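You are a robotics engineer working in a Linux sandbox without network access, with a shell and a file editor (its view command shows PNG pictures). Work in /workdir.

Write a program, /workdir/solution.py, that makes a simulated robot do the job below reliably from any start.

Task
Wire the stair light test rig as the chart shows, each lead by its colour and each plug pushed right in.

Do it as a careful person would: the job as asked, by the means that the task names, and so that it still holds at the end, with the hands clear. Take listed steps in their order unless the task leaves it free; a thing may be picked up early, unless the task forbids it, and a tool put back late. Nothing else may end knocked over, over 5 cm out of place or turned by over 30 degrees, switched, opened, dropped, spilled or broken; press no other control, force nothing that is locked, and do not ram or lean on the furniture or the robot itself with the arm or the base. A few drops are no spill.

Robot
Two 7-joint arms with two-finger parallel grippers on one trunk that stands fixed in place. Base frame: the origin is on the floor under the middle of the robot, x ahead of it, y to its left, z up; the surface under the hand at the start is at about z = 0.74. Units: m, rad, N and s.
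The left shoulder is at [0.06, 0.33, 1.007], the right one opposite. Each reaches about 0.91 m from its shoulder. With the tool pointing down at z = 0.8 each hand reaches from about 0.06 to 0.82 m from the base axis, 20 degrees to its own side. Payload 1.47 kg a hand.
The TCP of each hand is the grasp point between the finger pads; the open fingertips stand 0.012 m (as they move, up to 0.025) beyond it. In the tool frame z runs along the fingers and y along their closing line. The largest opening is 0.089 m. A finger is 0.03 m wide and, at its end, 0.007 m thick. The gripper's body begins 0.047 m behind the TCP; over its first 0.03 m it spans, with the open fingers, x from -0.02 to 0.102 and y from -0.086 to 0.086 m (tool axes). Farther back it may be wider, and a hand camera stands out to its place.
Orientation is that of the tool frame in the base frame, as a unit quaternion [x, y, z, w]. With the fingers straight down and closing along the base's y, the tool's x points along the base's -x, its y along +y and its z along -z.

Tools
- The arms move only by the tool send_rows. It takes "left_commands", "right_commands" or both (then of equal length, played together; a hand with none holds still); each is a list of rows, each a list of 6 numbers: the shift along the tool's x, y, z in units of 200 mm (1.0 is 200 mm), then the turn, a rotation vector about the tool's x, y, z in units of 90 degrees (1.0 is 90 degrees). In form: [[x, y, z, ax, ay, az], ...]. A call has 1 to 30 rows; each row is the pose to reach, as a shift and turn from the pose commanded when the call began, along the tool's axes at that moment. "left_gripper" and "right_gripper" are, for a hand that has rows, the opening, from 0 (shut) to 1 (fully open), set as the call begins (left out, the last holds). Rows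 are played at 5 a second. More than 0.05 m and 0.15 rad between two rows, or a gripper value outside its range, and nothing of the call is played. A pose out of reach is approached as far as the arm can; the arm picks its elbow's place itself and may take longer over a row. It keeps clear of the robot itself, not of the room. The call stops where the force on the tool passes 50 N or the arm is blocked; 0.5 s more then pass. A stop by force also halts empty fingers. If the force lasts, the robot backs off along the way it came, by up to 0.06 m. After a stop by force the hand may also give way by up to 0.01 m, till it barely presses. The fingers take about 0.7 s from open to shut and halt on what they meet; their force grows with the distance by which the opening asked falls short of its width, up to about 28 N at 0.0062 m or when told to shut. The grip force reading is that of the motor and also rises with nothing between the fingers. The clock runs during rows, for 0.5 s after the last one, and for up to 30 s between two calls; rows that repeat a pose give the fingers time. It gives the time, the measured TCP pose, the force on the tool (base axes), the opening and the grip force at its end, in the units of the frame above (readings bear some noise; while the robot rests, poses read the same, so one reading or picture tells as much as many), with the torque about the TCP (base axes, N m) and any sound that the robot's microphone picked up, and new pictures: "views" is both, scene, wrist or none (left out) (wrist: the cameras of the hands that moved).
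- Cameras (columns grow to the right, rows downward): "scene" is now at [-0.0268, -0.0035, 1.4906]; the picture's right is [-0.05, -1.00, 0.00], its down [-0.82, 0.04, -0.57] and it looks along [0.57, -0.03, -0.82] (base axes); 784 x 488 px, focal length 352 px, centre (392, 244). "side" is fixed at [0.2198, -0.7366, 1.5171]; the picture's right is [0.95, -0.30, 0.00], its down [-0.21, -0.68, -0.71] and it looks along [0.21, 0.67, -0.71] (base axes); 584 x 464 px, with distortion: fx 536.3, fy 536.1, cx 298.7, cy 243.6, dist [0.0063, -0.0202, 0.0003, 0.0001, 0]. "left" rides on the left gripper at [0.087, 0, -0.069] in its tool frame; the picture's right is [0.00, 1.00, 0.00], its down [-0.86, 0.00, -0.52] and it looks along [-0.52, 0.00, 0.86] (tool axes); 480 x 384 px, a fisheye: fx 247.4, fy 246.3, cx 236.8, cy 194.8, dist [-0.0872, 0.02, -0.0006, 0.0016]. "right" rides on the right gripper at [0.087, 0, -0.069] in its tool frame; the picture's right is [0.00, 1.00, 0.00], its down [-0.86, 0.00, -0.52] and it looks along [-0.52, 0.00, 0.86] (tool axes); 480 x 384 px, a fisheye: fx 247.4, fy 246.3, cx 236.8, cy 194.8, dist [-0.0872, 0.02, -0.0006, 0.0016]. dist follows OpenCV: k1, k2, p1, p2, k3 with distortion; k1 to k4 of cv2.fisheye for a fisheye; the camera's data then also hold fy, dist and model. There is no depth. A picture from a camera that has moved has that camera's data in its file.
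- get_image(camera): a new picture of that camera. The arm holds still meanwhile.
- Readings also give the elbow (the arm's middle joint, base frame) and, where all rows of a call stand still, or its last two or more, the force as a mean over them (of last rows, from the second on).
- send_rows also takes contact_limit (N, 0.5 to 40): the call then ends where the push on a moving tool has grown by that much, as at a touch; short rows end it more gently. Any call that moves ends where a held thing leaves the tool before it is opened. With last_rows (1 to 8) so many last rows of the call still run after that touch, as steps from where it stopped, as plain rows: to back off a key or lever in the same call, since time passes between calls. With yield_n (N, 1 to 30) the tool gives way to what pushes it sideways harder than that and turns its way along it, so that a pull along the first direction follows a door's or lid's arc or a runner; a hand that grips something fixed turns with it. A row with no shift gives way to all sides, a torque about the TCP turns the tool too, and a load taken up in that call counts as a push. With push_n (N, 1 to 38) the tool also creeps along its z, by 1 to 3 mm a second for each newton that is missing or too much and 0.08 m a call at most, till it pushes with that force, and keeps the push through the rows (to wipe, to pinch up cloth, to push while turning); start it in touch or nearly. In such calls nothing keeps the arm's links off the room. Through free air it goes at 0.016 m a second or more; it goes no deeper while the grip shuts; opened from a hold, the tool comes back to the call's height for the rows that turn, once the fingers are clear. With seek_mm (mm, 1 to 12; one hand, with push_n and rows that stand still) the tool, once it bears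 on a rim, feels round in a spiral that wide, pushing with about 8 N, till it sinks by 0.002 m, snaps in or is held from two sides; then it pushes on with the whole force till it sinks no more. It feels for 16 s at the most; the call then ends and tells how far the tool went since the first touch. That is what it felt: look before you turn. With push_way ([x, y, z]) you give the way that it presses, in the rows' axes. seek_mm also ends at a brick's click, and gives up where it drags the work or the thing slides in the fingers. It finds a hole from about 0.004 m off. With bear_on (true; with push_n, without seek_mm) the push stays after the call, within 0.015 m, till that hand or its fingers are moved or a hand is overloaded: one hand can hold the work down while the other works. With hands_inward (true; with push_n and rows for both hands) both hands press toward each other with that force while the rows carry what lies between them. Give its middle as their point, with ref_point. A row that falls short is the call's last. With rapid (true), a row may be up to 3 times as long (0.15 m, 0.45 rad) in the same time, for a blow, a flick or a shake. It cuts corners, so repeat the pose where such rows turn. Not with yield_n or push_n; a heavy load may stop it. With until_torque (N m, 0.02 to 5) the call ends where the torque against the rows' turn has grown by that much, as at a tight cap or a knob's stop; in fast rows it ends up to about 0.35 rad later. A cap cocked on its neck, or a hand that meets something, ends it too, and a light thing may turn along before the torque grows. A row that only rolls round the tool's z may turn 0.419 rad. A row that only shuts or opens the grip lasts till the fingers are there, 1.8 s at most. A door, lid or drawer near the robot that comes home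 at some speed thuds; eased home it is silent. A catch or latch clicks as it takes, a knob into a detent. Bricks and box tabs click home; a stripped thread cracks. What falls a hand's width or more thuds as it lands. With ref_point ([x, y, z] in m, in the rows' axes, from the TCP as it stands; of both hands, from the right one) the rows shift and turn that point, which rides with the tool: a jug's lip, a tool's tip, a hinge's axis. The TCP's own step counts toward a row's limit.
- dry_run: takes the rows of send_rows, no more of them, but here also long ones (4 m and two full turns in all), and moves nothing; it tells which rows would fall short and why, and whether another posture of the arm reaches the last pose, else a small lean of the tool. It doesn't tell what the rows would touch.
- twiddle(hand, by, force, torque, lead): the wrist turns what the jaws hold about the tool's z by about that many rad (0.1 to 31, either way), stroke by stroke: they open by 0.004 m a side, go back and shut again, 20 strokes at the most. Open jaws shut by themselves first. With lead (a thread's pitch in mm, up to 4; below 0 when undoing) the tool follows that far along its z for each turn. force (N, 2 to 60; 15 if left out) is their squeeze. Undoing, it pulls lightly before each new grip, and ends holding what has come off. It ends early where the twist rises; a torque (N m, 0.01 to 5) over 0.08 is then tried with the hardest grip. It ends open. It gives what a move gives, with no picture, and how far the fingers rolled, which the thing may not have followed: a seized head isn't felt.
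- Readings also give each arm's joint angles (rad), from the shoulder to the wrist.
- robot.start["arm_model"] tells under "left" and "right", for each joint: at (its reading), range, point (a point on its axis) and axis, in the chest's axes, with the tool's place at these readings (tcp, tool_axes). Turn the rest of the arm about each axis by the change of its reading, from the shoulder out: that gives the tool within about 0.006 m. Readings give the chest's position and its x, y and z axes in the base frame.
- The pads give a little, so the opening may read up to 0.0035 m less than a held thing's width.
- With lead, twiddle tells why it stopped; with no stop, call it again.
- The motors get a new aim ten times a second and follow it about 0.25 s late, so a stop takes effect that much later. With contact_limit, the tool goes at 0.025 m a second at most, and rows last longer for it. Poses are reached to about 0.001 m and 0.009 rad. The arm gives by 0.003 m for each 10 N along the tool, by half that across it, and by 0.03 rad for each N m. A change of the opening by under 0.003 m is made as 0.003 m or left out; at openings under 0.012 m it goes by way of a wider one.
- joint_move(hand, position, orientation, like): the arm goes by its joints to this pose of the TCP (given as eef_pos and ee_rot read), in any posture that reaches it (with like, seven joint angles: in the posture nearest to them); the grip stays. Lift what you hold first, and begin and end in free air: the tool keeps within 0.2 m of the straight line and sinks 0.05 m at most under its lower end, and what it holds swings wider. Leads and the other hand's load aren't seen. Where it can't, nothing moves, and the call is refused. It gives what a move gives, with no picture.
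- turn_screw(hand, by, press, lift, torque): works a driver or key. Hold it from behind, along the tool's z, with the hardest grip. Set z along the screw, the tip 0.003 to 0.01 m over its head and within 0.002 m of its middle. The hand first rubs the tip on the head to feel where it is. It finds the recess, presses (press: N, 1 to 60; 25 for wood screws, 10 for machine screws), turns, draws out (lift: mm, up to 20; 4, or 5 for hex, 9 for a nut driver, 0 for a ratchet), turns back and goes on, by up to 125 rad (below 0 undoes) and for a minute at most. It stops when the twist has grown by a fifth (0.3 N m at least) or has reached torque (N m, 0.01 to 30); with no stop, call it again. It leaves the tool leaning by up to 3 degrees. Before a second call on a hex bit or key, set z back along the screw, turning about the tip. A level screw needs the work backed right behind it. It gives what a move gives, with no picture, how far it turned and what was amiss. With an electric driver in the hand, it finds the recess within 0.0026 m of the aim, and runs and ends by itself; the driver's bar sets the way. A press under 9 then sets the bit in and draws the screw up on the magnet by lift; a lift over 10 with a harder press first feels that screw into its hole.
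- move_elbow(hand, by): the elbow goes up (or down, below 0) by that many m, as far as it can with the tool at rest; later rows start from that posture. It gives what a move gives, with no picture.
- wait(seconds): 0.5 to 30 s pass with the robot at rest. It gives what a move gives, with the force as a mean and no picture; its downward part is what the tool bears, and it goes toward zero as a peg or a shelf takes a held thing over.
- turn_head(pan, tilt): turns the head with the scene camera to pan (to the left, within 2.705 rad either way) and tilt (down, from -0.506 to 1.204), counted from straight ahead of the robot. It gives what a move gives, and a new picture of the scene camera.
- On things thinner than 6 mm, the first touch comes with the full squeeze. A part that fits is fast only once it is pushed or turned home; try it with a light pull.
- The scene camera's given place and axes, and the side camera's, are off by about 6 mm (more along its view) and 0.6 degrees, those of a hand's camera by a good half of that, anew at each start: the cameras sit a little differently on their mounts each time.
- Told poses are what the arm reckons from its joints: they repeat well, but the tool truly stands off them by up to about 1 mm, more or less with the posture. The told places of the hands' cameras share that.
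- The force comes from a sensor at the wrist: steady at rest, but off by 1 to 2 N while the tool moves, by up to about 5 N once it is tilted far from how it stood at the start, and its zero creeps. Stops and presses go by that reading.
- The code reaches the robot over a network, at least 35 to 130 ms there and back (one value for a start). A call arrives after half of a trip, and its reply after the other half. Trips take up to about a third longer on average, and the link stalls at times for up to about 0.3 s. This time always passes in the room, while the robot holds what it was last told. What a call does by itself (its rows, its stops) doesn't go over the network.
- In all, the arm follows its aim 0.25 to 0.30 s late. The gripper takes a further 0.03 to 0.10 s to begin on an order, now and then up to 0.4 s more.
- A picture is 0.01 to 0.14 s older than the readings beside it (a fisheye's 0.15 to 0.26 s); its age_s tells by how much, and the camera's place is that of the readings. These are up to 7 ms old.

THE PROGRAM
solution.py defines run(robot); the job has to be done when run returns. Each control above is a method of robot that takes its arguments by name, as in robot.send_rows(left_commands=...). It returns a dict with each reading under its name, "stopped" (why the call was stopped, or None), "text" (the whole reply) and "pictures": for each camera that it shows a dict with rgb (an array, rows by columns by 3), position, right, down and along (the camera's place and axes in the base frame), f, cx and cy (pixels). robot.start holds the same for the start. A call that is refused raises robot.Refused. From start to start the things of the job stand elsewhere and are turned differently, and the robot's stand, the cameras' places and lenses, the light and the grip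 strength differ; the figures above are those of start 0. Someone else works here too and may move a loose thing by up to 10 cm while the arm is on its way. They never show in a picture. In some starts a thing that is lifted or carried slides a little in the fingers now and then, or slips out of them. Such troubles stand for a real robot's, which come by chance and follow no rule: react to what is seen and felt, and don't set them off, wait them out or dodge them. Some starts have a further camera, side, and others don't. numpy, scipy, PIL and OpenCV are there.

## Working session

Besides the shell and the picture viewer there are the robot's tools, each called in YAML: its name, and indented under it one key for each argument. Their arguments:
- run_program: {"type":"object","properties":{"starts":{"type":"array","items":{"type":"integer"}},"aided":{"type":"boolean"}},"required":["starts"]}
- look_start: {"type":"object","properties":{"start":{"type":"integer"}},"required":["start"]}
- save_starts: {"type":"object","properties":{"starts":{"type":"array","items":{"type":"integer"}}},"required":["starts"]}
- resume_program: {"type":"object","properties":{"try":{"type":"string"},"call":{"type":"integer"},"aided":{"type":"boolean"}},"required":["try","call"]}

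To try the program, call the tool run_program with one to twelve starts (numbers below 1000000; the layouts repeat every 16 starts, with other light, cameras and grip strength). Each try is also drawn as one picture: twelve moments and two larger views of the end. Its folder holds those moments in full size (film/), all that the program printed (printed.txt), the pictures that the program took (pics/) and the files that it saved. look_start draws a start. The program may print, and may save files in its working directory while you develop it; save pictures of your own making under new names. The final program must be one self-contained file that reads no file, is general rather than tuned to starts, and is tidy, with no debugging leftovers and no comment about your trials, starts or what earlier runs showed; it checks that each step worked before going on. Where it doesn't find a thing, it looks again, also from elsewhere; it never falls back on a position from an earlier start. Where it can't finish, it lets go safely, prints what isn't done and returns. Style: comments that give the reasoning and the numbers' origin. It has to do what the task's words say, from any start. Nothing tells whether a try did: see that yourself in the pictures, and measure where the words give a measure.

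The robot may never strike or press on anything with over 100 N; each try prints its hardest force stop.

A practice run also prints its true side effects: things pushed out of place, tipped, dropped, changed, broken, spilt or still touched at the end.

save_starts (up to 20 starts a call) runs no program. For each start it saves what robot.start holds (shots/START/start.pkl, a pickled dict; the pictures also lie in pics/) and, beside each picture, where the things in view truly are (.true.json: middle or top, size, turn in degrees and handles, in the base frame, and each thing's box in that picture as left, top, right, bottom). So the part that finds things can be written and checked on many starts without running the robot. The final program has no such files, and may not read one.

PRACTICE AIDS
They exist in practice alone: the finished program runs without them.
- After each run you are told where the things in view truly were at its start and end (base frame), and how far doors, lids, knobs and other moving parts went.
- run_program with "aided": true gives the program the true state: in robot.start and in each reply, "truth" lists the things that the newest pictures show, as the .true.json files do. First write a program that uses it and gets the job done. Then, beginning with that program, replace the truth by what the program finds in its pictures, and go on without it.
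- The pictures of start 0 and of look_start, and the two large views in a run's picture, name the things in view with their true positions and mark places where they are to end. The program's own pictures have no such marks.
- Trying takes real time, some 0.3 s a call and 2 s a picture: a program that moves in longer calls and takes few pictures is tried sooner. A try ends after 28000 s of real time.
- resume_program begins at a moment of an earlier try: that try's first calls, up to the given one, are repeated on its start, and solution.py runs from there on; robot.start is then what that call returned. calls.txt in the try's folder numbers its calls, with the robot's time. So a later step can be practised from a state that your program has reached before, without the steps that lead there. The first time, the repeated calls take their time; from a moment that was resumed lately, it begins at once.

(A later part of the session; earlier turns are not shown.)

run_program:
  starts: [0,13,11,6]
  aided: true

```text
start 0: the program ran to its end; ended at 692 s after 425 calls; force stops 0; side effects: none; picture: runs/007_start0/film.png
truly, at the start (base frame, m): red lead middle [0.376, 0.028, 0.751]; red plug middle [0.494, 0.05, 0.755], turned 90.0 degrees; red plug middle [0.494, 0.006, 0.755], turned 90.0 degrees; yellow lead middle [0.376, 0.244, 0.751]; yellow plug middle [0.494, 0.266, 0.755], turned 90.0 degrees; yellow plug middle [0.494, 0.222, 0.755], turned 90.0 degrees; white lead middle [0.375, -0.296, 0.751]; white plug middle [0.494, -0.274, 0.755], turned 90.0 degrees; white plug middle [0.494, -0.318, 0.755], turned 90.0 degrees; blue lead middle [0.375, -0.08, 0.751]; blue plug middle [0.494, -0.058, 0.755], turned 90.0 degrees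; blue plug middle [0.494, -0.102, 0.755], turned 90.0 degrees; green lead middle [0.375, -0.404, 0.751]; green plug middle [0.494, -0.382, 0.755], turned 90.0 degrees; green plug middle [0.494, -0.426, 0.755], turned 90.0 degrees; orange lead middle [0.376, 0.136, 0.751]
truly, at the end (base frame, m): red lead middle [0.442, 0.146, 0.77]; red plug middle [0.555, 0.21, 0.79], turned 90.0 degrees; red plug middle [0.555, 0.08, 0.79], turned 90.0 degrees; yellow lead middle [0.376, 0.244, 0.751]; yellow plug middle [0.494, 0.266, 0.756], turned 90.0 degrees; yellow plug middle [0.494, 0.222, 0.756], turned 90.0 degrees; white lead middle [0.487, -0.007, 0.784]; white plug middle [0.555, 0.138, 0.79], turned -88.0 degrees; white plug middle [0.556, -0.062, 0.79], turned 90.0 degrees; blue lead middle [0.466, -0.073, 0.772]; blue plug middle [0.556, 0.044, 0.79], turned 90.0 degrees; blue plug middle [0.556, -0.204, 0.79], turned 90.0 degrees; green lead middle [0.479, -0.195, 0.778]; green plug middle [0.556, -0.098, 0.79], turned 90.0 degrees; green plug middle [0.556, -0.298, 0.79], turned 90.0 degrees; orange lead middle [0.492, -0.189, 0.782]
the right hand fell short
the left hand fell short
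the left hand fell short
the left hand fell short
home 10

start 13: the program ran to its end; ended at 696 s after 456 calls; force stops 0; side effects: none; picture: runs/007_start13/film.png
truly, at the start (base frame, m): red lead middle [0.419, 0.187, 0.751]; red plug middle [0.537, 0.21, 0.755], turned 90.0 degrees; red plug middle [0.537, 0.166, 0.755], turned 90.0 degrees; yellow lead middle [0.419, 0.404, 0.751]; yellow plug middle [0.537, 0.426, 0.755], turned 90.0 degrees; yellow plug middle [0.537, 0.382, 0.755], turned 90.0 degrees; white lead middle [0.419, -0.136, 0.751]; white plug middle [0.537, -0.114, 0.755], turned 90.0 degrees; white plug middle [0.537, -0.158, 0.755], turned 90.0 degrees; blue lead middle [0.419, 0.08, 0.751]; blue plug middle [0.537, 0.102, 0.755], turned 90.0 degrees; blue plug middle [0.537, 0.058, 0.755], turned 90.0 degrees; green lead middle [0.419, -0.244, 0.751]; green plug middle [0.537, -0.222, 0.755], turned 90.0 degrees; green plug middle [0.537, -0.266, 0.755], turned 90.0 degrees; orange lead middle [0.419, 0.296, 0.751]
truly, at the end (base frame, m): red lead middle [0.49, 0.287, 0.77]; red plug middle [0.597, 0.369, 0.79], turned 91.0 degrees; red plug middle [0.598, 0.24, 0.79], turned 90.0 degrees; yellow lead middle [0.493, 0.241, 0.77]; yellow plug middle [0.597, 0.334, 0.79], turned 90.0 degrees; yellow plug middle [0.598, 0.134, 0.79], turned 90.0 degrees; white lead middle [0.531, 0.154, 0.783]; white plug middle [0.598, 0.297, 0.79], turned -89.0 degrees; white plug middle [0.599, 0.098, 0.79], turned 90.0 degrees; blue lead middle [0.507, 0.087, 0.773]; blue plug middle [0.598, 0.203, 0.79], turned 90.0 degrees; blue plug middle [0.599, -0.044, 0.79], turned 90.0 degrees; green lead middle [0.478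, -0.13, 0.761]; green plug middle [0.543, -0.223, 0.756], turned 33.0 degrees; green plug middle [0.599, -0.138, 0.79], turned 90.0 degrees; orange lead middle [0.536, -0.029, 0.783]
the right hand fell short
the left hand fell short
the right hand fell short
the left hand fell short
home 11

start 11: the program ran to its end; ended at 418 s after 272 calls; force stops 0; side effects: none; picture: runs/007_start11/film.png
truly, at the start (base frame, m): red lead middle [0.526, 0.178, 0.751]; red plug middle [0.644, 0.2, 0.755], turned 90.0 degrees; red plug middle [0.644, 0.156, 0.755], turned 90.0 degrees; yellow lead middle [0.526, 0.394, 0.751]; yellow plug middle [0.644, 0.416, 0.755], turned 90.0 degrees; yellow plug middle [0.644, 0.372, 0.755], turned 90.0 degrees; white lead middle [0.525, -0.146, 0.751]; white plug middle [0.644, -0.124, 0.755], turned 90.0 degrees; white plug middle [0.644, -0.168, 0.755], turned 90.0 degrees; blue lead middle [0.525, 0.07, 0.751]; blue plug middle [0.644, 0.092, 0.755], turned 90.0 degrees; blue plug middle [0.644, 0.048, 0.755], turned 90.0 degrees; green lead middle [0.525, -0.254, 0.751]; green plug middle [0.644, -0.232, 0.755], turned 90.0 degrees; green plug middle [0.644, -0.276, 0.755], turned 90.0 degrees; orange lead middle [0.526, 0.286, 0.751]
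truly, at the end (base frame, m): red lead middle [0.59, 0.297, 0.77]; red plug middle [0.703, 0.36, 0.79], turned 90.0 degrees; red plug middle [0.703, 0.23, 0.79], turned 90.0 degrees; yellow lead middle [0.526, 0.394, 0.751]; yellow plug middle [0.644, 0.416, 0.756], turned 90.0 degrees; yellow plug middle [0.644, 0.372, 0.755], turned 90.0 degrees; white lead middle [0.525, -0.146, 0.751]; white plug middle [0.644, -0.124, 0.756], turned 90.0 degrees; white plug middle [0.644, -0.168, 0.756], turned 90.0 degrees; blue lead middle [0.607, 0.07, 0.772]; blue plug middle [0.704, 0.194, 0.79], turned 90.0 degrees; blue plug middle [0.703, -0.054, 0.79], turned 90.0 degrees; green lead middle [0.525, -0.254, 0.751]; green plug middle [0.644, -0.232, 0.756], turned 90.0 degrees; green plug middle [0.644, -0.276, 0.756], turned 90.0 degrees; orange lead middle [0.624, -0.084, 0.778]
the left hand fell short
the left hand fell short
the left hand fell short
the left hand fell short
home 6

start 6: the program ran to its end; ended at 312 s after 186 calls; force stops 0; side effects: none; picture: runs/007_start6/film.png
truly, at the start (base frame, m): red lead middle [0.526, -0.022, 0.751]; red plug middle [0.644, 0.0, 0.755], turned 90.0 degrees; red plug middle [0.644, -0.044, 0.755], turned 90.0 degrees; yellow lead middle [0.526, 0.194, 0.751]; yellow plug middle [0.644, 0.216, 0.755], turned 90.0 degrees; yellow plug middle [0.644, 0.172, 0.755], turned 90.0 degrees; white lead middle [0.525, -0.346, 0.751]; white plug middle [0.644, -0.324, 0.755], turned 90.0 degrees; white plug middle [0.644, -0.368, 0.755], turned 90.0 degrees; blue lead middle [0.525, -0.13, 0.751]; blue plug middle [0.644, -0.108, 0.755], turned 90.0 degrees; blue plug middle [0.644, -0.152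, 0.755], turned 90.0 degrees; green lead middle [0.526, -0.454, 0.751]; green plug middle [0.644, -0.432, 0.755], turned 90.0 degrees; green plug middle [0.644, -0.476, 0.755], turned 90.0 degrees; orange lead middle [0.526, 0.086, 0.751]
truly, at the end (base frame, m): red lead middle [0.566, 0.084, 0.751]; red plug middle [0.686, 0.163, 0.755], turned 106.0 degrees; red plug middle [0.644, -0.046, 0.756], turned 41.0 degrees; yellow lead middle [0.527, 0.183, 0.751]; yellow plug middle [0.644, 0.216, 0.756], turned 90.0 degrees; yellow plug middle [0.645, 0.161, 0.755], turned 104.0 degrees; white lead middle [0.525, -0.346, 0.751]; white plug middle [0.644, -0.324, 0.756], turned 90.0 degrees; white plug middle [0.644, -0.368, 0.756], turned 90.0 degrees; blue lead middle [0.525, -0.13, 0.751]; blue plug middle [0.644, -0.108, 0.756], turned 90.0 degrees; blue plug middle [0.644, -0.152, 0.756], turned 90.0 degrees; green lead middle [0.525, -0.454, 0.751]; green plug middle [0.644, -0.432, 0.756], turned 90.0 degrees; green plug middle [0.644, -0.476, 0.756], turned 90.0 degrees; orange lead middle [0.621, -0.284, 0.78]
the left hand fell short
the red plug did not enter its socket
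the fingers missed the red plug
the fingers missed the red plug
home 2
```

```bash
cd /workdir; ls; ls runs | tail -8; wc -l dev/src/*; cat dev/src/10_head.py dev/src/20_geometry.py dev/src/30_rig.py
```

```text
dev
pics
runs
shots
solution.py
src
start0
v
006_start0
006_start11
006_start13
006_start6
007_start0
007_start11
007_start13
007_start6wc: 'dev/src/*': No such file or directory
cat: dev/src/10_head.py: No such file or directory
cat: dev/src/20_geometry.py: No such file or directory
cat: dev/src/30_rig.py: No such file or directory
```

```bash
cd /workdir; cat dev/src/40_plugs.py dev/src/50_hands.py
```

```text
cat: dev/src/40_plugs.py: No such file or directory
cat: dev/src/50_hands.py: No such file or directory
```

```bash
cd /workdir; cat dev/src/60_plan.py dev/src/70_job.py; cat dev/log.py dev/L dev/ed.py dev/lib.py dev/build.py
```

```text
import pickle as _pk, time as _time, re as _re, sys as _sys
_T0 = _time.time(); _N = [0, 0, 0.0]
np.set_printoptions(precision=4, suppress=True, linewidth=250)
def note(*a):
    with open("log.txt", "a") as f: print("  #", *a, file=f)
def mm(v): return (np.asarray(v) * 1000).round(1)
def _caller():
    f = _sys._getframe(2); names = []
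    while f and len(names) < 6:
        if f.f_code.co_name not in ("call", "send", "move", "picture", "look", "<module>", "run", "go"): names.append(f.f_code.co_name)
        f = f.f_back
    return "<".join(names[:2])
def log_call(body, control, args, reply):
    _N[0] += 1
    if "time" in reply: _N[2] = reply["time"]
    s = f"c{_N[0]} t={_N[2]:.1f} w={_time.time()-_T0:.0f} {_caller()} {control if control!='send_rows' else ''}"
    for h in ("left", "right"):
        if h + "_commands" in args or args.get("hand") == h:
            P = body.rig.inverse() @ Pose(np.array(reply[h + "_eef_pos"]), Rotation.from_quat(reply[h + "_ee_rot"]).as_matrix())
            s += f" {h[0].upper()} n={len(args.get(h+'_commands',[]))} at={mm(P.at)} r={Rotation.from_matrix(P.axes@attitude().T).as_rotvec().round(3)} F={reply[h+'_force']} T={reply[h+'_wrist_torque']} w={reply[h+'_width']*1000:.1f} g={reply[h+'_grip_force']} q={np.round(reply[h+'_joint angles'],1)}"
    extra = [l for l in reply["text"].split("\n") if not _re.match(r"(stops so far|\w+ joints allow|time|left_|right_|chest|head |picture|left:|right:|scene:|side:)", l) and l.strip()]
    with open("log.txt", "a") as f: print(_re.sub(r"\[ +", "[", _re.sub(r" +", " ", s)), {k: v for k, v in args.items() if "commands" not in k and "gripper" not in k and k not in ("camera", "push_way")} or "", reply.get("stopped") or "", " | ".join(extra)[:400] if control != "get_image" else "", file=f)
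def keep(hand, view):
    _N[1] += 1
    _pk.dump(dict(view.picture, pose=view.pose.numbers(), tool=view.tool.numbers(), rig=hand.body.rig.numbers(), width=float(hand.reading("width")), truth=hand.body.state.get("truth")), open(f"k{_N[0]:03d}_{hand.name[0]}_{_caller().split('<')[0]}.pkl", "wb"))
def true_plugs(body, colour):
    return [mm(body.rig.inward(np.array(t["centre"]))) for t in body.state.get("truth") or [] if t["name"] == colour + " plug"]
def stash(job):
    _pk.dump(dict(labels=job.labels, mounts=[h.mount.numbers() for h in job.hands], rig=job.body.rig.numbers()), open("stash.pkl", "wb"))
#!/bin/bash
# compact log view: L run from to
sed -n "$2,$3p" /workdir/runs/$1/log.txt | grep -v "get_image" | grep -v "every row is in reach" | grep -v "# stock" | sed -E 's/ w=[0-9]+ / /; s/ T=\[[^]]*\]//; s/array|np.float64//g; s/; the commanded pose is now the measured one//; s/ \(the readings are from after the stop\)//; s/ \(1 is at the shoulder\)//; s/ +/ /g; s/, / /g; s/ g=[0-9.]+//; s/.contact_limit.: /cl/' | cut -c1-${4:-260}
def sub(f,a,b,n=1):
    p='/workdir/src/'+[x for x in __import__('os').listdir('/workdir/src') if x.startswith(str(f))][0]
    s=open(p).read(); assert s.count(a)>=1,(f,a); assert n!=1 or s.count(a)==1,('many',a)
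    open(p,'w').write(s.replace(a,b))
def between(f,a,b,new):
    p='/workdir/src/'+[x for x in __import__('os').listdir('/workdir/src') if x.startswith(str(f))][0]
    s=open(p).read(); i=s.index(a); j=s.index(b,i+1) if b else len(s)
    open(p,'w').write(s[:i]+new+s[j:])
import build, pickle, glob, time, json, sys
from PIL import Image
VERB=[True]
def note(*a):
    if VERB[0]: print('  #',*a)
def keep(*a,**k): pass
open('/tmp/all.py','w').write(build.source())
exec(compile(build.source(),'/tmp/all.py','exec'))
np.set_printoptions(precision=4,suppress=True,linewidth=200)
def load(pat): return pickle.load(open(sorted(glob.glob('/workdir/runs/'+pat))[0],'rb'))
def true_rig(start):
    T=json.load(open(f'/workdir/shots/{start%16}/pics/000_scene.true.json'))['things']
    P={c:np.mean([t["centre"] for t in T if t["name"]==c+" plug"],0) for c in ("yellow","green","blue")}
    l=unit(P["yellow"]-P["green"]); f=np.cross(l,UP)
    o=(P["yellow"]+P["green"]+P["blue"])/3+0.071*f; o[2]=0.748
    return Pose(o,np.array([f,l,UP]).T)
def kview(f):
    p=pickle.load(open(f,'rb')); v=HandView(p,Pose.of(p['pose']),Pose.of(p['tool'])); v.rig=Pose.of(p['rig']); return v
def mm(v): return (np.asarray(v)*1000).round(1)
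import glob,sys
def source(dev=True, extra=''):
    out=[]
    for f in sorted(glob.glob('/workdir/src/[0-9]*.py')):
        for l in open(f):
            if l.rstrip().endswith('#DEV') and not dev: continue
            out.append(l)
    return ''.join(out)+extra
if __name__=='__main__':
    dev=sys.argv[1]!='final'
    extra=''.join(open('/workdir/dev/'+f).read() for f in sys.argv[1:]) if dev else ''
    open('/workdir/solution.py','w').write(source(dev,extra))cat: dev/src/60_plan.py: No such file or directory
cat: dev/src/70_job.py: No such file or directory
```

```bash
cd /workdir; wc -l src/*; cat src/10_head.py src/20_geometry.py src/30_rig.py
```

```text
   60 src/10_head.py
  126 src/20_geometry.py
  266 src/30_rig.py
  116 src/40_plugs.py
  144 src/50_hands.py
   71 src/60_plan.py
  244 src/70_job.py
 1027 total
"""Wire the stair light test rig as its chart shows.

The head camera finds the rig. Each hand camera is then calibrated on the rig's
sockets, and one of them reads the chart. The plugs are taken from the mat one
by one, pushed home in their sockets and at the end all looked over again.

Unless noted otherwise, places are in metres in the rig's frame: the origin is
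on the mat under the middle of the rig's face, x goes into the face, y to the
left and z up.
"""
import functools
import itertools
from dataclasses import dataclass

import cv2
import numpy as np
from scipy.optimize import least_squares, linear_sum_assignment
from scipy.spatial.transform import Rotation

AHEAD, LEFT, UP = np.eye(3)

# The rig's face, measured in calibrated hand-camera pictures: 14 sockets from
# left to right, 36 mm apart within a panel.
SOCKET_Y = np.array([290, 254, 218, 160, 124, 54, 18,
                     -18, -54, -124, -160, -218, -254, -290]) / 1000
SOCKET_Z = 0.042
SOCKET_RADIUS = 0.008
SOCKETS = np.outer(SOCKET_Y, LEFT) + SOCKET_Z * UP
LABEL_RISE = 0.0225  # from a socket up to the middle of its letter
RIG_HALF_WIDTH, RIG_HEIGHT, RIG_DEPTH = 0.318, 0.104, 0.070
RIG_RGB = (65, 95, 100)
# First socket, last socket and colour of each panel; the second is SUPPLY.
PANELS = ((0, 2, (215, 205, 180)), (3, 4, (215, 180, 40)), (5, 8, (175, 190, 205)),
          (9, 10, (190, 210, 175)), (11, 13, (215, 205, 180)))
PANEL_MARGIN, PANEL_BOTTOM, PANEL_TOP = 0.025, 0.016, 0.100
SUPPLY_MIDDLE = np.array([0.0, 0.142, 0.055])
# Bare places on the rig's top, between its switches, its lamp and its fuse.
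BARE_Y = (0.180, 0.089, -0.089, -0.182)
UNAIDED_PUSH = 14
PATCH_STEP = 0.0005  # the face is resampled a little finer than a hand's camera sees it
# The bench is given as about 0.74 m high and the mat lies on it. This only
# starts the search: the calibration measures the height.
MAT_HEIGHT_GUESS = 0.748

# A plug along its axis, from the middle of its body: pin, body, cone, cable.
PIN_TIP, BODY_HALF, CONE_END = 0.032, 0.016, -0.026
BODY_RADIUS, CABLE_RADIUS = 0.007, 0.002
CABLE_LENGTH = 0.36

# What the colours' names mean, as shares of white.
COLOURS = {"red": (0.85, 0.22, 0.30), "orange": (0.92, 0.48, 0.18),
           "yellow": (0.90, 0.78, 0.22), "green": (0.15, 0.55, 0.35),
           "blue": (0.17, 0.50, 0.88), "white": (0.92, 0.92, 0.92),
           "black": (0.18, 0.18, 0.18)}


class Trouble(Exception):
    """A step did not work; the message says what was seen."""


# ---------------------------------------------------------------- geometry

def unit(v):
    return v / np.linalg.norm(v, axis=-1, keepdims=True)


def turn(axis, angle):
    """Rotation matrices about a base axis ('x', 'y' or 'z'), one per angle."""
    return Rotation.from_rotvec(np.multiply.outer(angle, np.eye(3)["xyz".index(axis)])).as_matrix()


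def wrap(angle):
    return (angle + np.pi) % (2 * np.pi) - np.pi


def ramp(value, zero, one):
    """0 at `zero`, 1 at `one`, level beyond them."""
    return np.clip((value - zero) / (one - zero), 0, 1)


@dataclass
class Pose:
    """A frame: its origin and its axes (as columns)."""
    at: np.ndarray
    axes: np.ndarray

    def __matmul__(self, other):
        return Pose(self.outward(other.at), self.axes @ other.axes)

    def inverse(self):
        return Pose(-self.at @ self.axes, self.axes.T)

    def outward(self, points):
        return points @ self.axes.T + self.at

    def inward(self, points):
        return (points - self.at) @ self.axes

    def moved(self, shift):
        return Pose(self.at + shift, self.axes)

    def numbers(self):
        return np.r_[self.at, Rotation.from_matrix(self.axes).as_rotvec()]

    @staticmethod
    def of(numbers):
        """From a shift and a rotation vector."""
        return Pose(np.array(numbers[:3], float), Rotation.from_rotvec(numbers[3:]).as_matrix())


# Where a hand's camera is told to ride on its tool; the axes are right, down, along.
CAMERA_ON_TOOL = Pose(np.array([0.0869, 0.0, -0.0694]), turn("y", -0.5432) @ turn("z", np.pi / 2))


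def sample(image, pixels):
    """Interpolated values of an image at an array of (column, row); 0 outside."""
    flat = np.asarray(pixels, np.float32).reshape(-1, 2)
    # cv2.remap wants a two-dimensional map with sides under 32768.
    padded = np.pad(flat, ((0, -len(flat) % 256), (0, 0))).reshape(-1, 256, 2)
    values = cv2.remap(image, padded, None, cv2.INTER_LINEAR)
    values = values.reshape((-1,) + image.shape[2:])[:len(flat)]
    return values.reshape(np.shape(pixels)[:-1] + image.shape[2:])


class View:
    """A picture, its lens and its camera's pose (as told, in the base frame, unless given)."""

    def __init__(self, picture, pose=None):
        self.picture = picture
        self.rgb = np.asarray(picture["rgb"], np.float32)
        axes = np.array([picture["right"], picture["down"], picture["along"]]).T
        self.told = Pose(np.array(picture["position"]), Rotation.from_matrix(axes).as_matrix())
        self.pose = pose or self.told
        self.focal = np.array([picture["f"], picture.get("fy", picture["f"])])
        self.centre = np.array([picture["cx"], picture["cy"]])
        # The lens as a table: angle off the axis against radius in the picture.
        self.angles = np.linspace(0, 1.5, 600)
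        if picture.get("model") == "fisheye":
            self.radii = self.angles * np.polyval([*picture["dist"][::-1], 1], self.angles ** 2)
        else:
            self.radii = np.tan(self.angles)

    def project(self, points):
        q = self.pose.inward(points)
        off = np.hypot(q[..., 0], q[..., 1]) + 1e-12
        radius = np.interp(np.arctan2(off, q[..., 2]), self.angles, self.radii)
        return q[..., :2] * (radius / off)[..., None] * self.focal + self.centre

    def rays(self, pixels):
        xy = (pixels - self.centre) / self.focal
        radius = np.linalg.norm(xy, axis=-1, keepdims=True) + 1e-12
        angle = np.interp(radius, self.radii, self.angles)
        return np.concatenate([xy * np.sin(angle) / radius, np.cos(angle)], -1) @ self.pose.axes.T

    def at_height(self, pixels, z):
        rays = self.rays(pixels)
        return self.pose.at + rays * (z - self.pose.at[2]) / rays[..., 2:]

    def colours(self, points):
        return sample(self.rgb, self.project(points))


def climb(score, start, spread, rounds=12, crowd=120):
    """Maximise score(rows of numbers) by the cross-entropy method; gives numbers and score."""
    dice = np.random.default_rng(0)
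    best = np.array(start, float)
    mean, cov = np.zeros(len(best)), np.eye(len(best))
    for _ in range(rounds):
        steps = dice.multivariate_normal(mean, cov, crowd)
        steps[0] = (best - start) / spread
        scores = score(start + steps * spread)
        elite = steps[np.argsort(-scores)[:crowd // 6]]
        best = start + elite[0] * spread
        # Spread about the old mean, so that the search keeps its pace along a slope.
        cov = 0.25 * cov + 0.75 * (elite - mean).T @ (elite - mean) / len(elite)
        mean = elite.mean(0)
    return best, scores.max()


def likeness(seen, model):
    """Correlation of each row of colours with the model's, whatever the light's cast."""
    seen = seen / (seen.mean(-2, keepdims=True) + 1e-6) - 1
    model = model / model.mean(0) - 1
    return (seen * model).sum((-1, -2)) / np.sqrt((seen ** 2).sum((-1, -2)) * (model ** 2).sum() + 1e-9)


# ------------------------------------------------------- the rig and the chart

def face_model(margin=0.0):
    """Points on the rig's face and their colours; white paper as far as `margin` round it."""
    y, z = (g.ravel() for g in np.meshgrid(
        np.arange(0.002 - RIG_HALF_WIDTH - margin, RIG_HALF_WIDTH + margin - 0.004, 0.006),
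        np.arange(0.003 - margin, RIG_HEIGHT + margin - 0.005, 0.008)))
    # Scattered within their cells, so that a match varies smoothly with the pose.
    jitter = np.random.default_rng(0).uniform(-0.5, 0.5, (2, len(y)))
    y, z = y + 0.006 * jitter[0], z + 0.008 * jitter[1]
    rgb = np.full((len(y), 3), 220.0)
    rgb[(abs(y) < RIG_HALF_WIDTH + 0.001) & (z > -0.001) & (z < RIG_HEIGHT)] = RIG_RGB
    for first, last, colour in PANELS:
        panel = ((y < SOCKET_Y[first] + PANEL_MARGIN) & (y > SOCKET_Y[last] - PANEL_MARGIN)
                 & (z > PANEL_BOTTOM) & (z < PANEL_TOP))
        rgb[panel] = colour
        rgb[panel & (z > 0.078)] *= 0.75  # the title's letters cover about a quarter
    points = np.outer(y, LEFT) + np.outer(z, UP)
    return points, rgb


def yellow_patches(view):
    """Middles and areas (pixels) of patches that may be the yellow SUPPLY panel."""
    smooth = cv2.GaussianBlur(view.rgb, (0, 0), 1.0)
    hue, saturation, _ = cv2.split(cv2.cvtColor(smooth / 255, cv2.COLOR_RGB2HSV))
    mask = ((hue > 42) & (hue < 80) & (saturation > 0.55)).astype(np.uint8)
    mask = cv2.morphologyEx(mask, cv2.MORPH_OPEN, np.ones((5, 5), np.uint8))
    _, _, stats, middles = cv2.connectedComponentsWithStats(mask)
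    return [(middle, area) for (_, _, w, h, area), middle in zip(stats[1:], middles[1:])
            if 80 < area < 6000 and area > 0.45 * w * h and 0.3 < w / h < 3.5]


def find_rig(view):
    """The rig's frame in the base frame, to about a centimetre, or None."""
    points, model = face_model()
    model[np.linalg.norm(points[:, None] - SOCKETS, axis=2).min(1) < SOCKET_RADIUS] = 60

    def score(rows):  # x and y of the SUPPLY panel, yaw
        middles = np.c_[rows[:, :2], np.full(len(rows), height)]
        spread = (points - SUPPLY_MIDDLE) @ turn("z", rows[:, 2]).transpose(0, 2, 1)
        return likeness(view.colours(middles[:, None] + spread), model)

    height = MAT_HEIGHT_GUESS + SUPPLY_MIDDLE[2]
    fits = []
    for middle, _ in yellow_patches(view):
        rows = np.array([[*view.at_height(middle, height)[:2], yaw]
                         for yaw in np.arange(-0.8, 0.8, 0.02)])
        fits.append(climb(score, rows[score(rows).argmax()], np.array([0.01, 0.008, 0.03]), 8, 48))
    (x, y, yaw), match = max(fits, key=lambda fit: fit[1], default=((0, 0, 0), 0))
    note("find_rig", [round(float(f[1]), 2) for f in fits])  #DEV
    if match < 0.6:  # the face in plain view gives 0.8 or more, other things under 0.5
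        return None
    return Pose(np.array([x, y, height]) - turn("z", yaw) @ SUPPLY_MIDDLE, turn("z", yaw))


def read_chart(view):
    """The colour that the chart gives each socket, or None if it can't be read.

    The chart is a scale drawing of the rig's face, with a coloured line down from
    each socket. A smaller drawing nearer by looks the same as one of full size
    farther off, so the face's model is fitted at full size.
    """
    points, model = face_model(margin=0.014)
    off_lines = (abs(points[:, 1:2] - SOCKET_Y).min(1) > 0.008) | (points[:, 2] > 0.078)
    points, model = points[off_lines], model[off_lines]

    def place(rows, on_face):  # pixel of the SUPPLY panel, log distance, yaw, lean, roll
        middles = view.pose.at + view.rays(rows[:, :2]) * np.exp(rows[:, 2:3])
        axes = turn("z", rows[:, 3]) @ turn("y", rows[:, 4]) @ turn("x", rows[:, 5])
        return middles[:, None] + (on_face - SUPPLY_MIDDLE) @ axes.transpose(0, 2, 1)

    def score(rows):
        return likeness(view.colours(place(rows, points)), model)

    fits = []
    for middle, area in yellow_patches(view):
        distance = view.focal[0] * 0.085 / np.sqrt(area)  # the panel is 85 mm square
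        rows = np.array([[*middle, np.log(distance) + far, yaw, 0.5, 0]
                         for far in np.arange(-0.8, 0.2, 0.025) for yaw in np.arange(-0.6, 0.6, 0.05)])
        spread = np.array([1.5, 1.5, 0.02, 0.05, 0.12, 0.015])
        fits.append(climb(score, rows[score(rows).argmax()], spread, 16, 96))
    best, match = max(fits, key=lambda fit: fit[1], default=(None, 0))
    note("chart", [round(float(f[1]), 2) for f in fits], best)  #DEV
    if match < 0.55:  # a true fit gives about 0.7, other things under 0.3
        return None

    def colours_at(y, heights):
        spots = np.array([[0, side, z] for side in y for z in heights])
        return view.colours(place(best[None], spots)).reshape(len(y), len(heights), 3).mean(1)

    # The dot on the socket is the line's widest part; the panel beside it tells the light.
    panels = [colour for first, last, colour in PANELS for _ in range(first, last + 1)]
    white = 220 * np.median(colours_at(SOCKET_Y - 0.016, [SOCKET_Z]) / panels, 0)
    inks = colours_at(SOCKET_Y, SOCKET_Z + np.array([0.001, -0.001, -0.003])) / white
    # Every lead has two ends, so every colour is dealt out twice.
    names = 2 * list(COLOURS)
    misfit = np.linalg.norm(inks[:, None] - np.array([COLOURS[name] for name in names]), axis=2)
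    sockets, dealt = linear_sum_assignment(misfit)
    note("inks", misfit[sockets, dealt].round(2), (misfit[sockets, dealt] - misfit.min(1)).max())  #DEV
    if (misfit[sockets, dealt] - misfit.min(1)).max() > 0.1 or misfit[sockets, dealt].max() > 0.45:
        return None
    return [names[i] for i in dealt]


def face_patch(view, middle, half):
    """Brightness of a square of the rig's face as seen from straight ahead."""
    count = round(half / PATCH_STEP)
    offsets = np.arange(-count, count + 1) * PATCH_STEP
    points = middle + offsets[None, :, None] * LEFT + offsets[:, None, None] * UP
    return view.colours(points)[..., :2].mean(2)  # without blue, in which the yellow panel is dark


def spot(view, point, template, slack, least, opening=1):
    """The pixel at which a mark on the face shows, within `slack` of `point`, or None."""
    sight = point - view.pose.at
    if np.linalg.norm(sight) > 0.42 or unit(sight)[0] < 0.45:
        return None  # too small or too aslant to measure
    patch = face_patch(view, point, len(template) // 2 * PATCH_STEP + slack)
    patch = cv2.morphologyEx(patch, cv2.MORPH_OPEN, cv2.getStructuringElement(cv2.MORPH_ELLIPSE, (opening, opening)))
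    match = cv2.matchTemplate(patch, template, cv2.TM_CCOEFF_NORMED)
    _, peak, _, (col, row) = cv2.minMaxLoc(match)
    if peak < least or not (0 < col < len(match) - 1 and 0 < row < len(match) - 1):
        return None
    y = col - len(match) // 2 + vertex(*match[row, col - 1:col + 2])
    z = row - len(match) // 2 + vertex(*match[row - 1:row + 2, col])
    return view.project(point + PATCH_STEP * (y * LEFT + z * UP))


def spot_sockets(view, slack):
    """Pixels of the empty sockets that lie within `slack` of where the view expects them."""
    offsets = np.arange(-25, 26) * PATCH_STEP
    disc = ramp(np.hypot(*np.meshgrid(offsets, offsets)), SOCKET_RADIUS - 0.001, SOCKET_RADIUS + 0.001)
    # The opening wipes out the thin ring of bright metal in the dark disc. A finger,
    # cable or plug across the disc brings the match well below 0.92.
    pixels = [spot(view, socket, disc.astype(np.float32), slack, 0.92, opening=7) for socket in SOCKETS]
    return {index: pixel for index, pixel in enumerate(pixels) if pixel is not None}


def learn_labels(views):
    """A picture of the letter over each socket: these stay in view when the sockets fill up."""
    best = {}
    for view in views:
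        for index, pixel in spot_sockets(view, 0.004).items():
            ray = view.rays(pixel)
            distance = -view.pose.at[0] / ray[0]
            label = face_patch(view, view.pose.at + ray * distance + LABEL_RISE * UP, 0.0115)
            margins = label[:, [0, -1]]
            # Bare panel shows on both sides unless a finger is in the way.
            if margins.min() > 0.7 * margins.max() and distance < best.get(index, (1,))[0]:
                best[index] = distance, label
    return {index: label for index, (distance, label) in best.items()}


def rig_shift(view, labels, slack=0.012):
    """Where the view shows the rig, in the frame that it was thought to have, or None."""
    marks = [(SOCKETS[index], pixel) for index, pixel in spot_sockets(view, slack).items()]
    for index, label in labels.items():
        point = SOCKETS[index] + LABEL_RISE * UP
        marks.append((point, spot(view, point, label, slack, 0.8)))
    marks = [mark for mark in marks if mark[1] is not None]
    if len(marks) < 3:
        return None
    points, pixels = (np.array(column) for column in zip(*marks))

    def misses(x):
        return view.project(Pose.of([*x[:3], 0, 0, x[3]]).outward(points)) - pixels

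    # The rig may slide and turn; its height seems to change only by the arm's error.
    x = least_squares(lambda x: np.r_[misses(x).ravel() / 0.3, x / (0.005, 0.003, 0.001, 0.02)],
                      np.zeros(4), x_scale=1e-3, loss="soft_l1").x
    agreeing = np.linalg.norm(misses(x), axis=1) < 1.2
    note("rig_shift", len(marks), agreeing.sum(), (x * 1000).round(1), abs(misses(x)).mean().round(2))  #DEV
    return Pose.of([*x[:3], 0, 0, x[3]]) if agreeing.sum() >= max(3, 0.6 * len(marks)) else None


def vertex(before, peak, after):
    """Offset of the top of the parabola through three neighbouring values."""
    return 0.5 * (before - after) / min(before - 2 * peak + after, -1e-9)


def finger_outline():
    """Points on the outline of the fully open fingers, with the way along it and out of it.

    In the tool's frame, as the hand's camera sees them. The stated sizes of the
    fingers were refined to a tenth of a millimetre against the rig's sockets.
    """
    edges = (((15.2, 51.8, 3.0), (15.2, 51.8, 10.5), (0, 1, 0)),       # back of the finger
             ((15.2, 47.5, 10.8), (15.2, 50.8, 10.8), (0, 0, 1)),      # its end
             ((-11.0, 44.55, 11.3), (11.0, 44.55, 11.3), (0, 0, 1)),   # end of the pad
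             ((-14.7, 44.55, -16.0), (-14.7, 44.55, 8.0), (0, -1, 0)))  # far side of the pad
    rows = [np.array([point / 1000, unit(np.subtract(end, start)), out]) * (1, side, 1)
            for side in (1, -1) for start, end, out in edges for point in np.linspace(start, end, 6)]
    return np.array(rows).transpose(1, 0, 2)


def trace_fingers(views):
    """Pixels and normals of the fingers' outline in pictures taken with the hand open."""
    # The fingers are dark in every picture; what lies behind them is light in some.
    image = np.max([cv2.GaussianBlur(view.rgb.mean(2), (0, 0), 0.6) for view in views], 0)
    view = View(views[0].picture, CAMERA_ON_TOOL)
    points, along, out = finger_outline()
    pixels = view.project(points)
    normals = unit(view.project(points + 1e-4 * along) - pixels)[:, ::-1] * (1, -1)
    normals *= np.sign(((view.project(points + 1e-4 * out) - pixels) * normals).sum(1))[:, None]
    shift = np.zeros(3)
    for blur, spread in ((4, 0.006), (1, 0.001)):
        soft = np.log(cv2.GaussianBlur(image, (0, 0), blur) + 10)

        def contrast(shifts):
            at = view.project(points + shifts[:, None])
            return (sample(soft, at + blur * normals) - sample(soft, at - blur * normals)).mean(1)

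        shift, _ = climb(contrast, shift, np.full(3, spread), 10, 600)
    pixels = view.project(points + shift)
    across = np.arange(-4, 4.1, 0.25)
    profiles = sample(image, pixels[:, None] + normals[:, None] * across[:, None])
    slope = np.maximum(np.diff(profiles, axis=1), 1e-3) ** 2
    offsets = (slope * (across[1:] - 0.125)).sum(1) / slope.sum(1)
    return pixels + normals * offsets[:, None], normals


def calibrate(views, rig):
    """Fit the rig's frame and each camera's offset on its mount to the hands' pictures.

    A camera sits up to a centimetre off its told place, and a pin has to meet its
    hole within a millimetre or two. The fingers in the picture tie the camera to
    the tool, the sockets tie it to the rig. `views` holds a list for each hand.
    """
    outline = finger_outline()[0]
    traces = [trace_fingers(own) for own in views]
    sightings = []

    def unpack(x):
        return rig @ Pose.of([*x[:3], 0, 0, x[3]]), [Pose.of(six) for six in x[4:].reshape(-1, 6)]

    def socket_misses(x):
        frame, mounts = unpack(x)
        misses = []
        for hand, view, found in sightings:
            view.pose = frame.inverse() @ view.told @ mounts[hand]
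            misses += [view.project(SOCKETS[i]) - pixel for i, pixel in found.items()]
        return np.ravel(misses)

    def errors(x):
        # Each term over its scatter. That of the mounts is stated; that of the
        # sockets is mostly the arm's own millimetre.
        terms = [x[:4] / 0.05, (x[4:].reshape(-1, 2, 3) / [[0.004], [0.006]]).ravel(), socket_misses(x) / 1.5]
        for own, (pixels, normals), mount in zip(views, traces, unpack(x)[1]):
            own[0].pose = CAMERA_ON_TOOL @ mount
            terms.append(((own[0].project(outline) - pixels) * normals).sum(1) / 0.3)
        return np.concatenate(terms)

    x = least_squares(errors, np.zeros(4 + 6 * len(views)), x_scale=1e-3, loss="soft_l1").x
    for slack in (0.017, 0.004):  # under half the sockets' pitch, then close
        frame, mounts = unpack(x)
        sightings = [(hand, view, spot_sockets(View(view.picture, frame.inverse() @ view.told @ mounts[hand]), slack))
                     for hand, own in enumerate(views) for view in own]
        x = least_squares(errors, x, x_scale=1e-3, loss="soft_l1").x
    seen = {index for _, _, found in sightings for index in found}
    note("calibrated", [len(s[2]) for s in sightings], len(seen), (x * 1000).round(1), np.median(abs(socket_misses(x))).round(2))  #DEV
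    # The gaps between the panels let at most 9 sockets fit if the row is miscounted.
    if len(seen) < 11 or np.median(abs(socket_misses(x))) > 1.0:
        return None
    return unpack(x)
```

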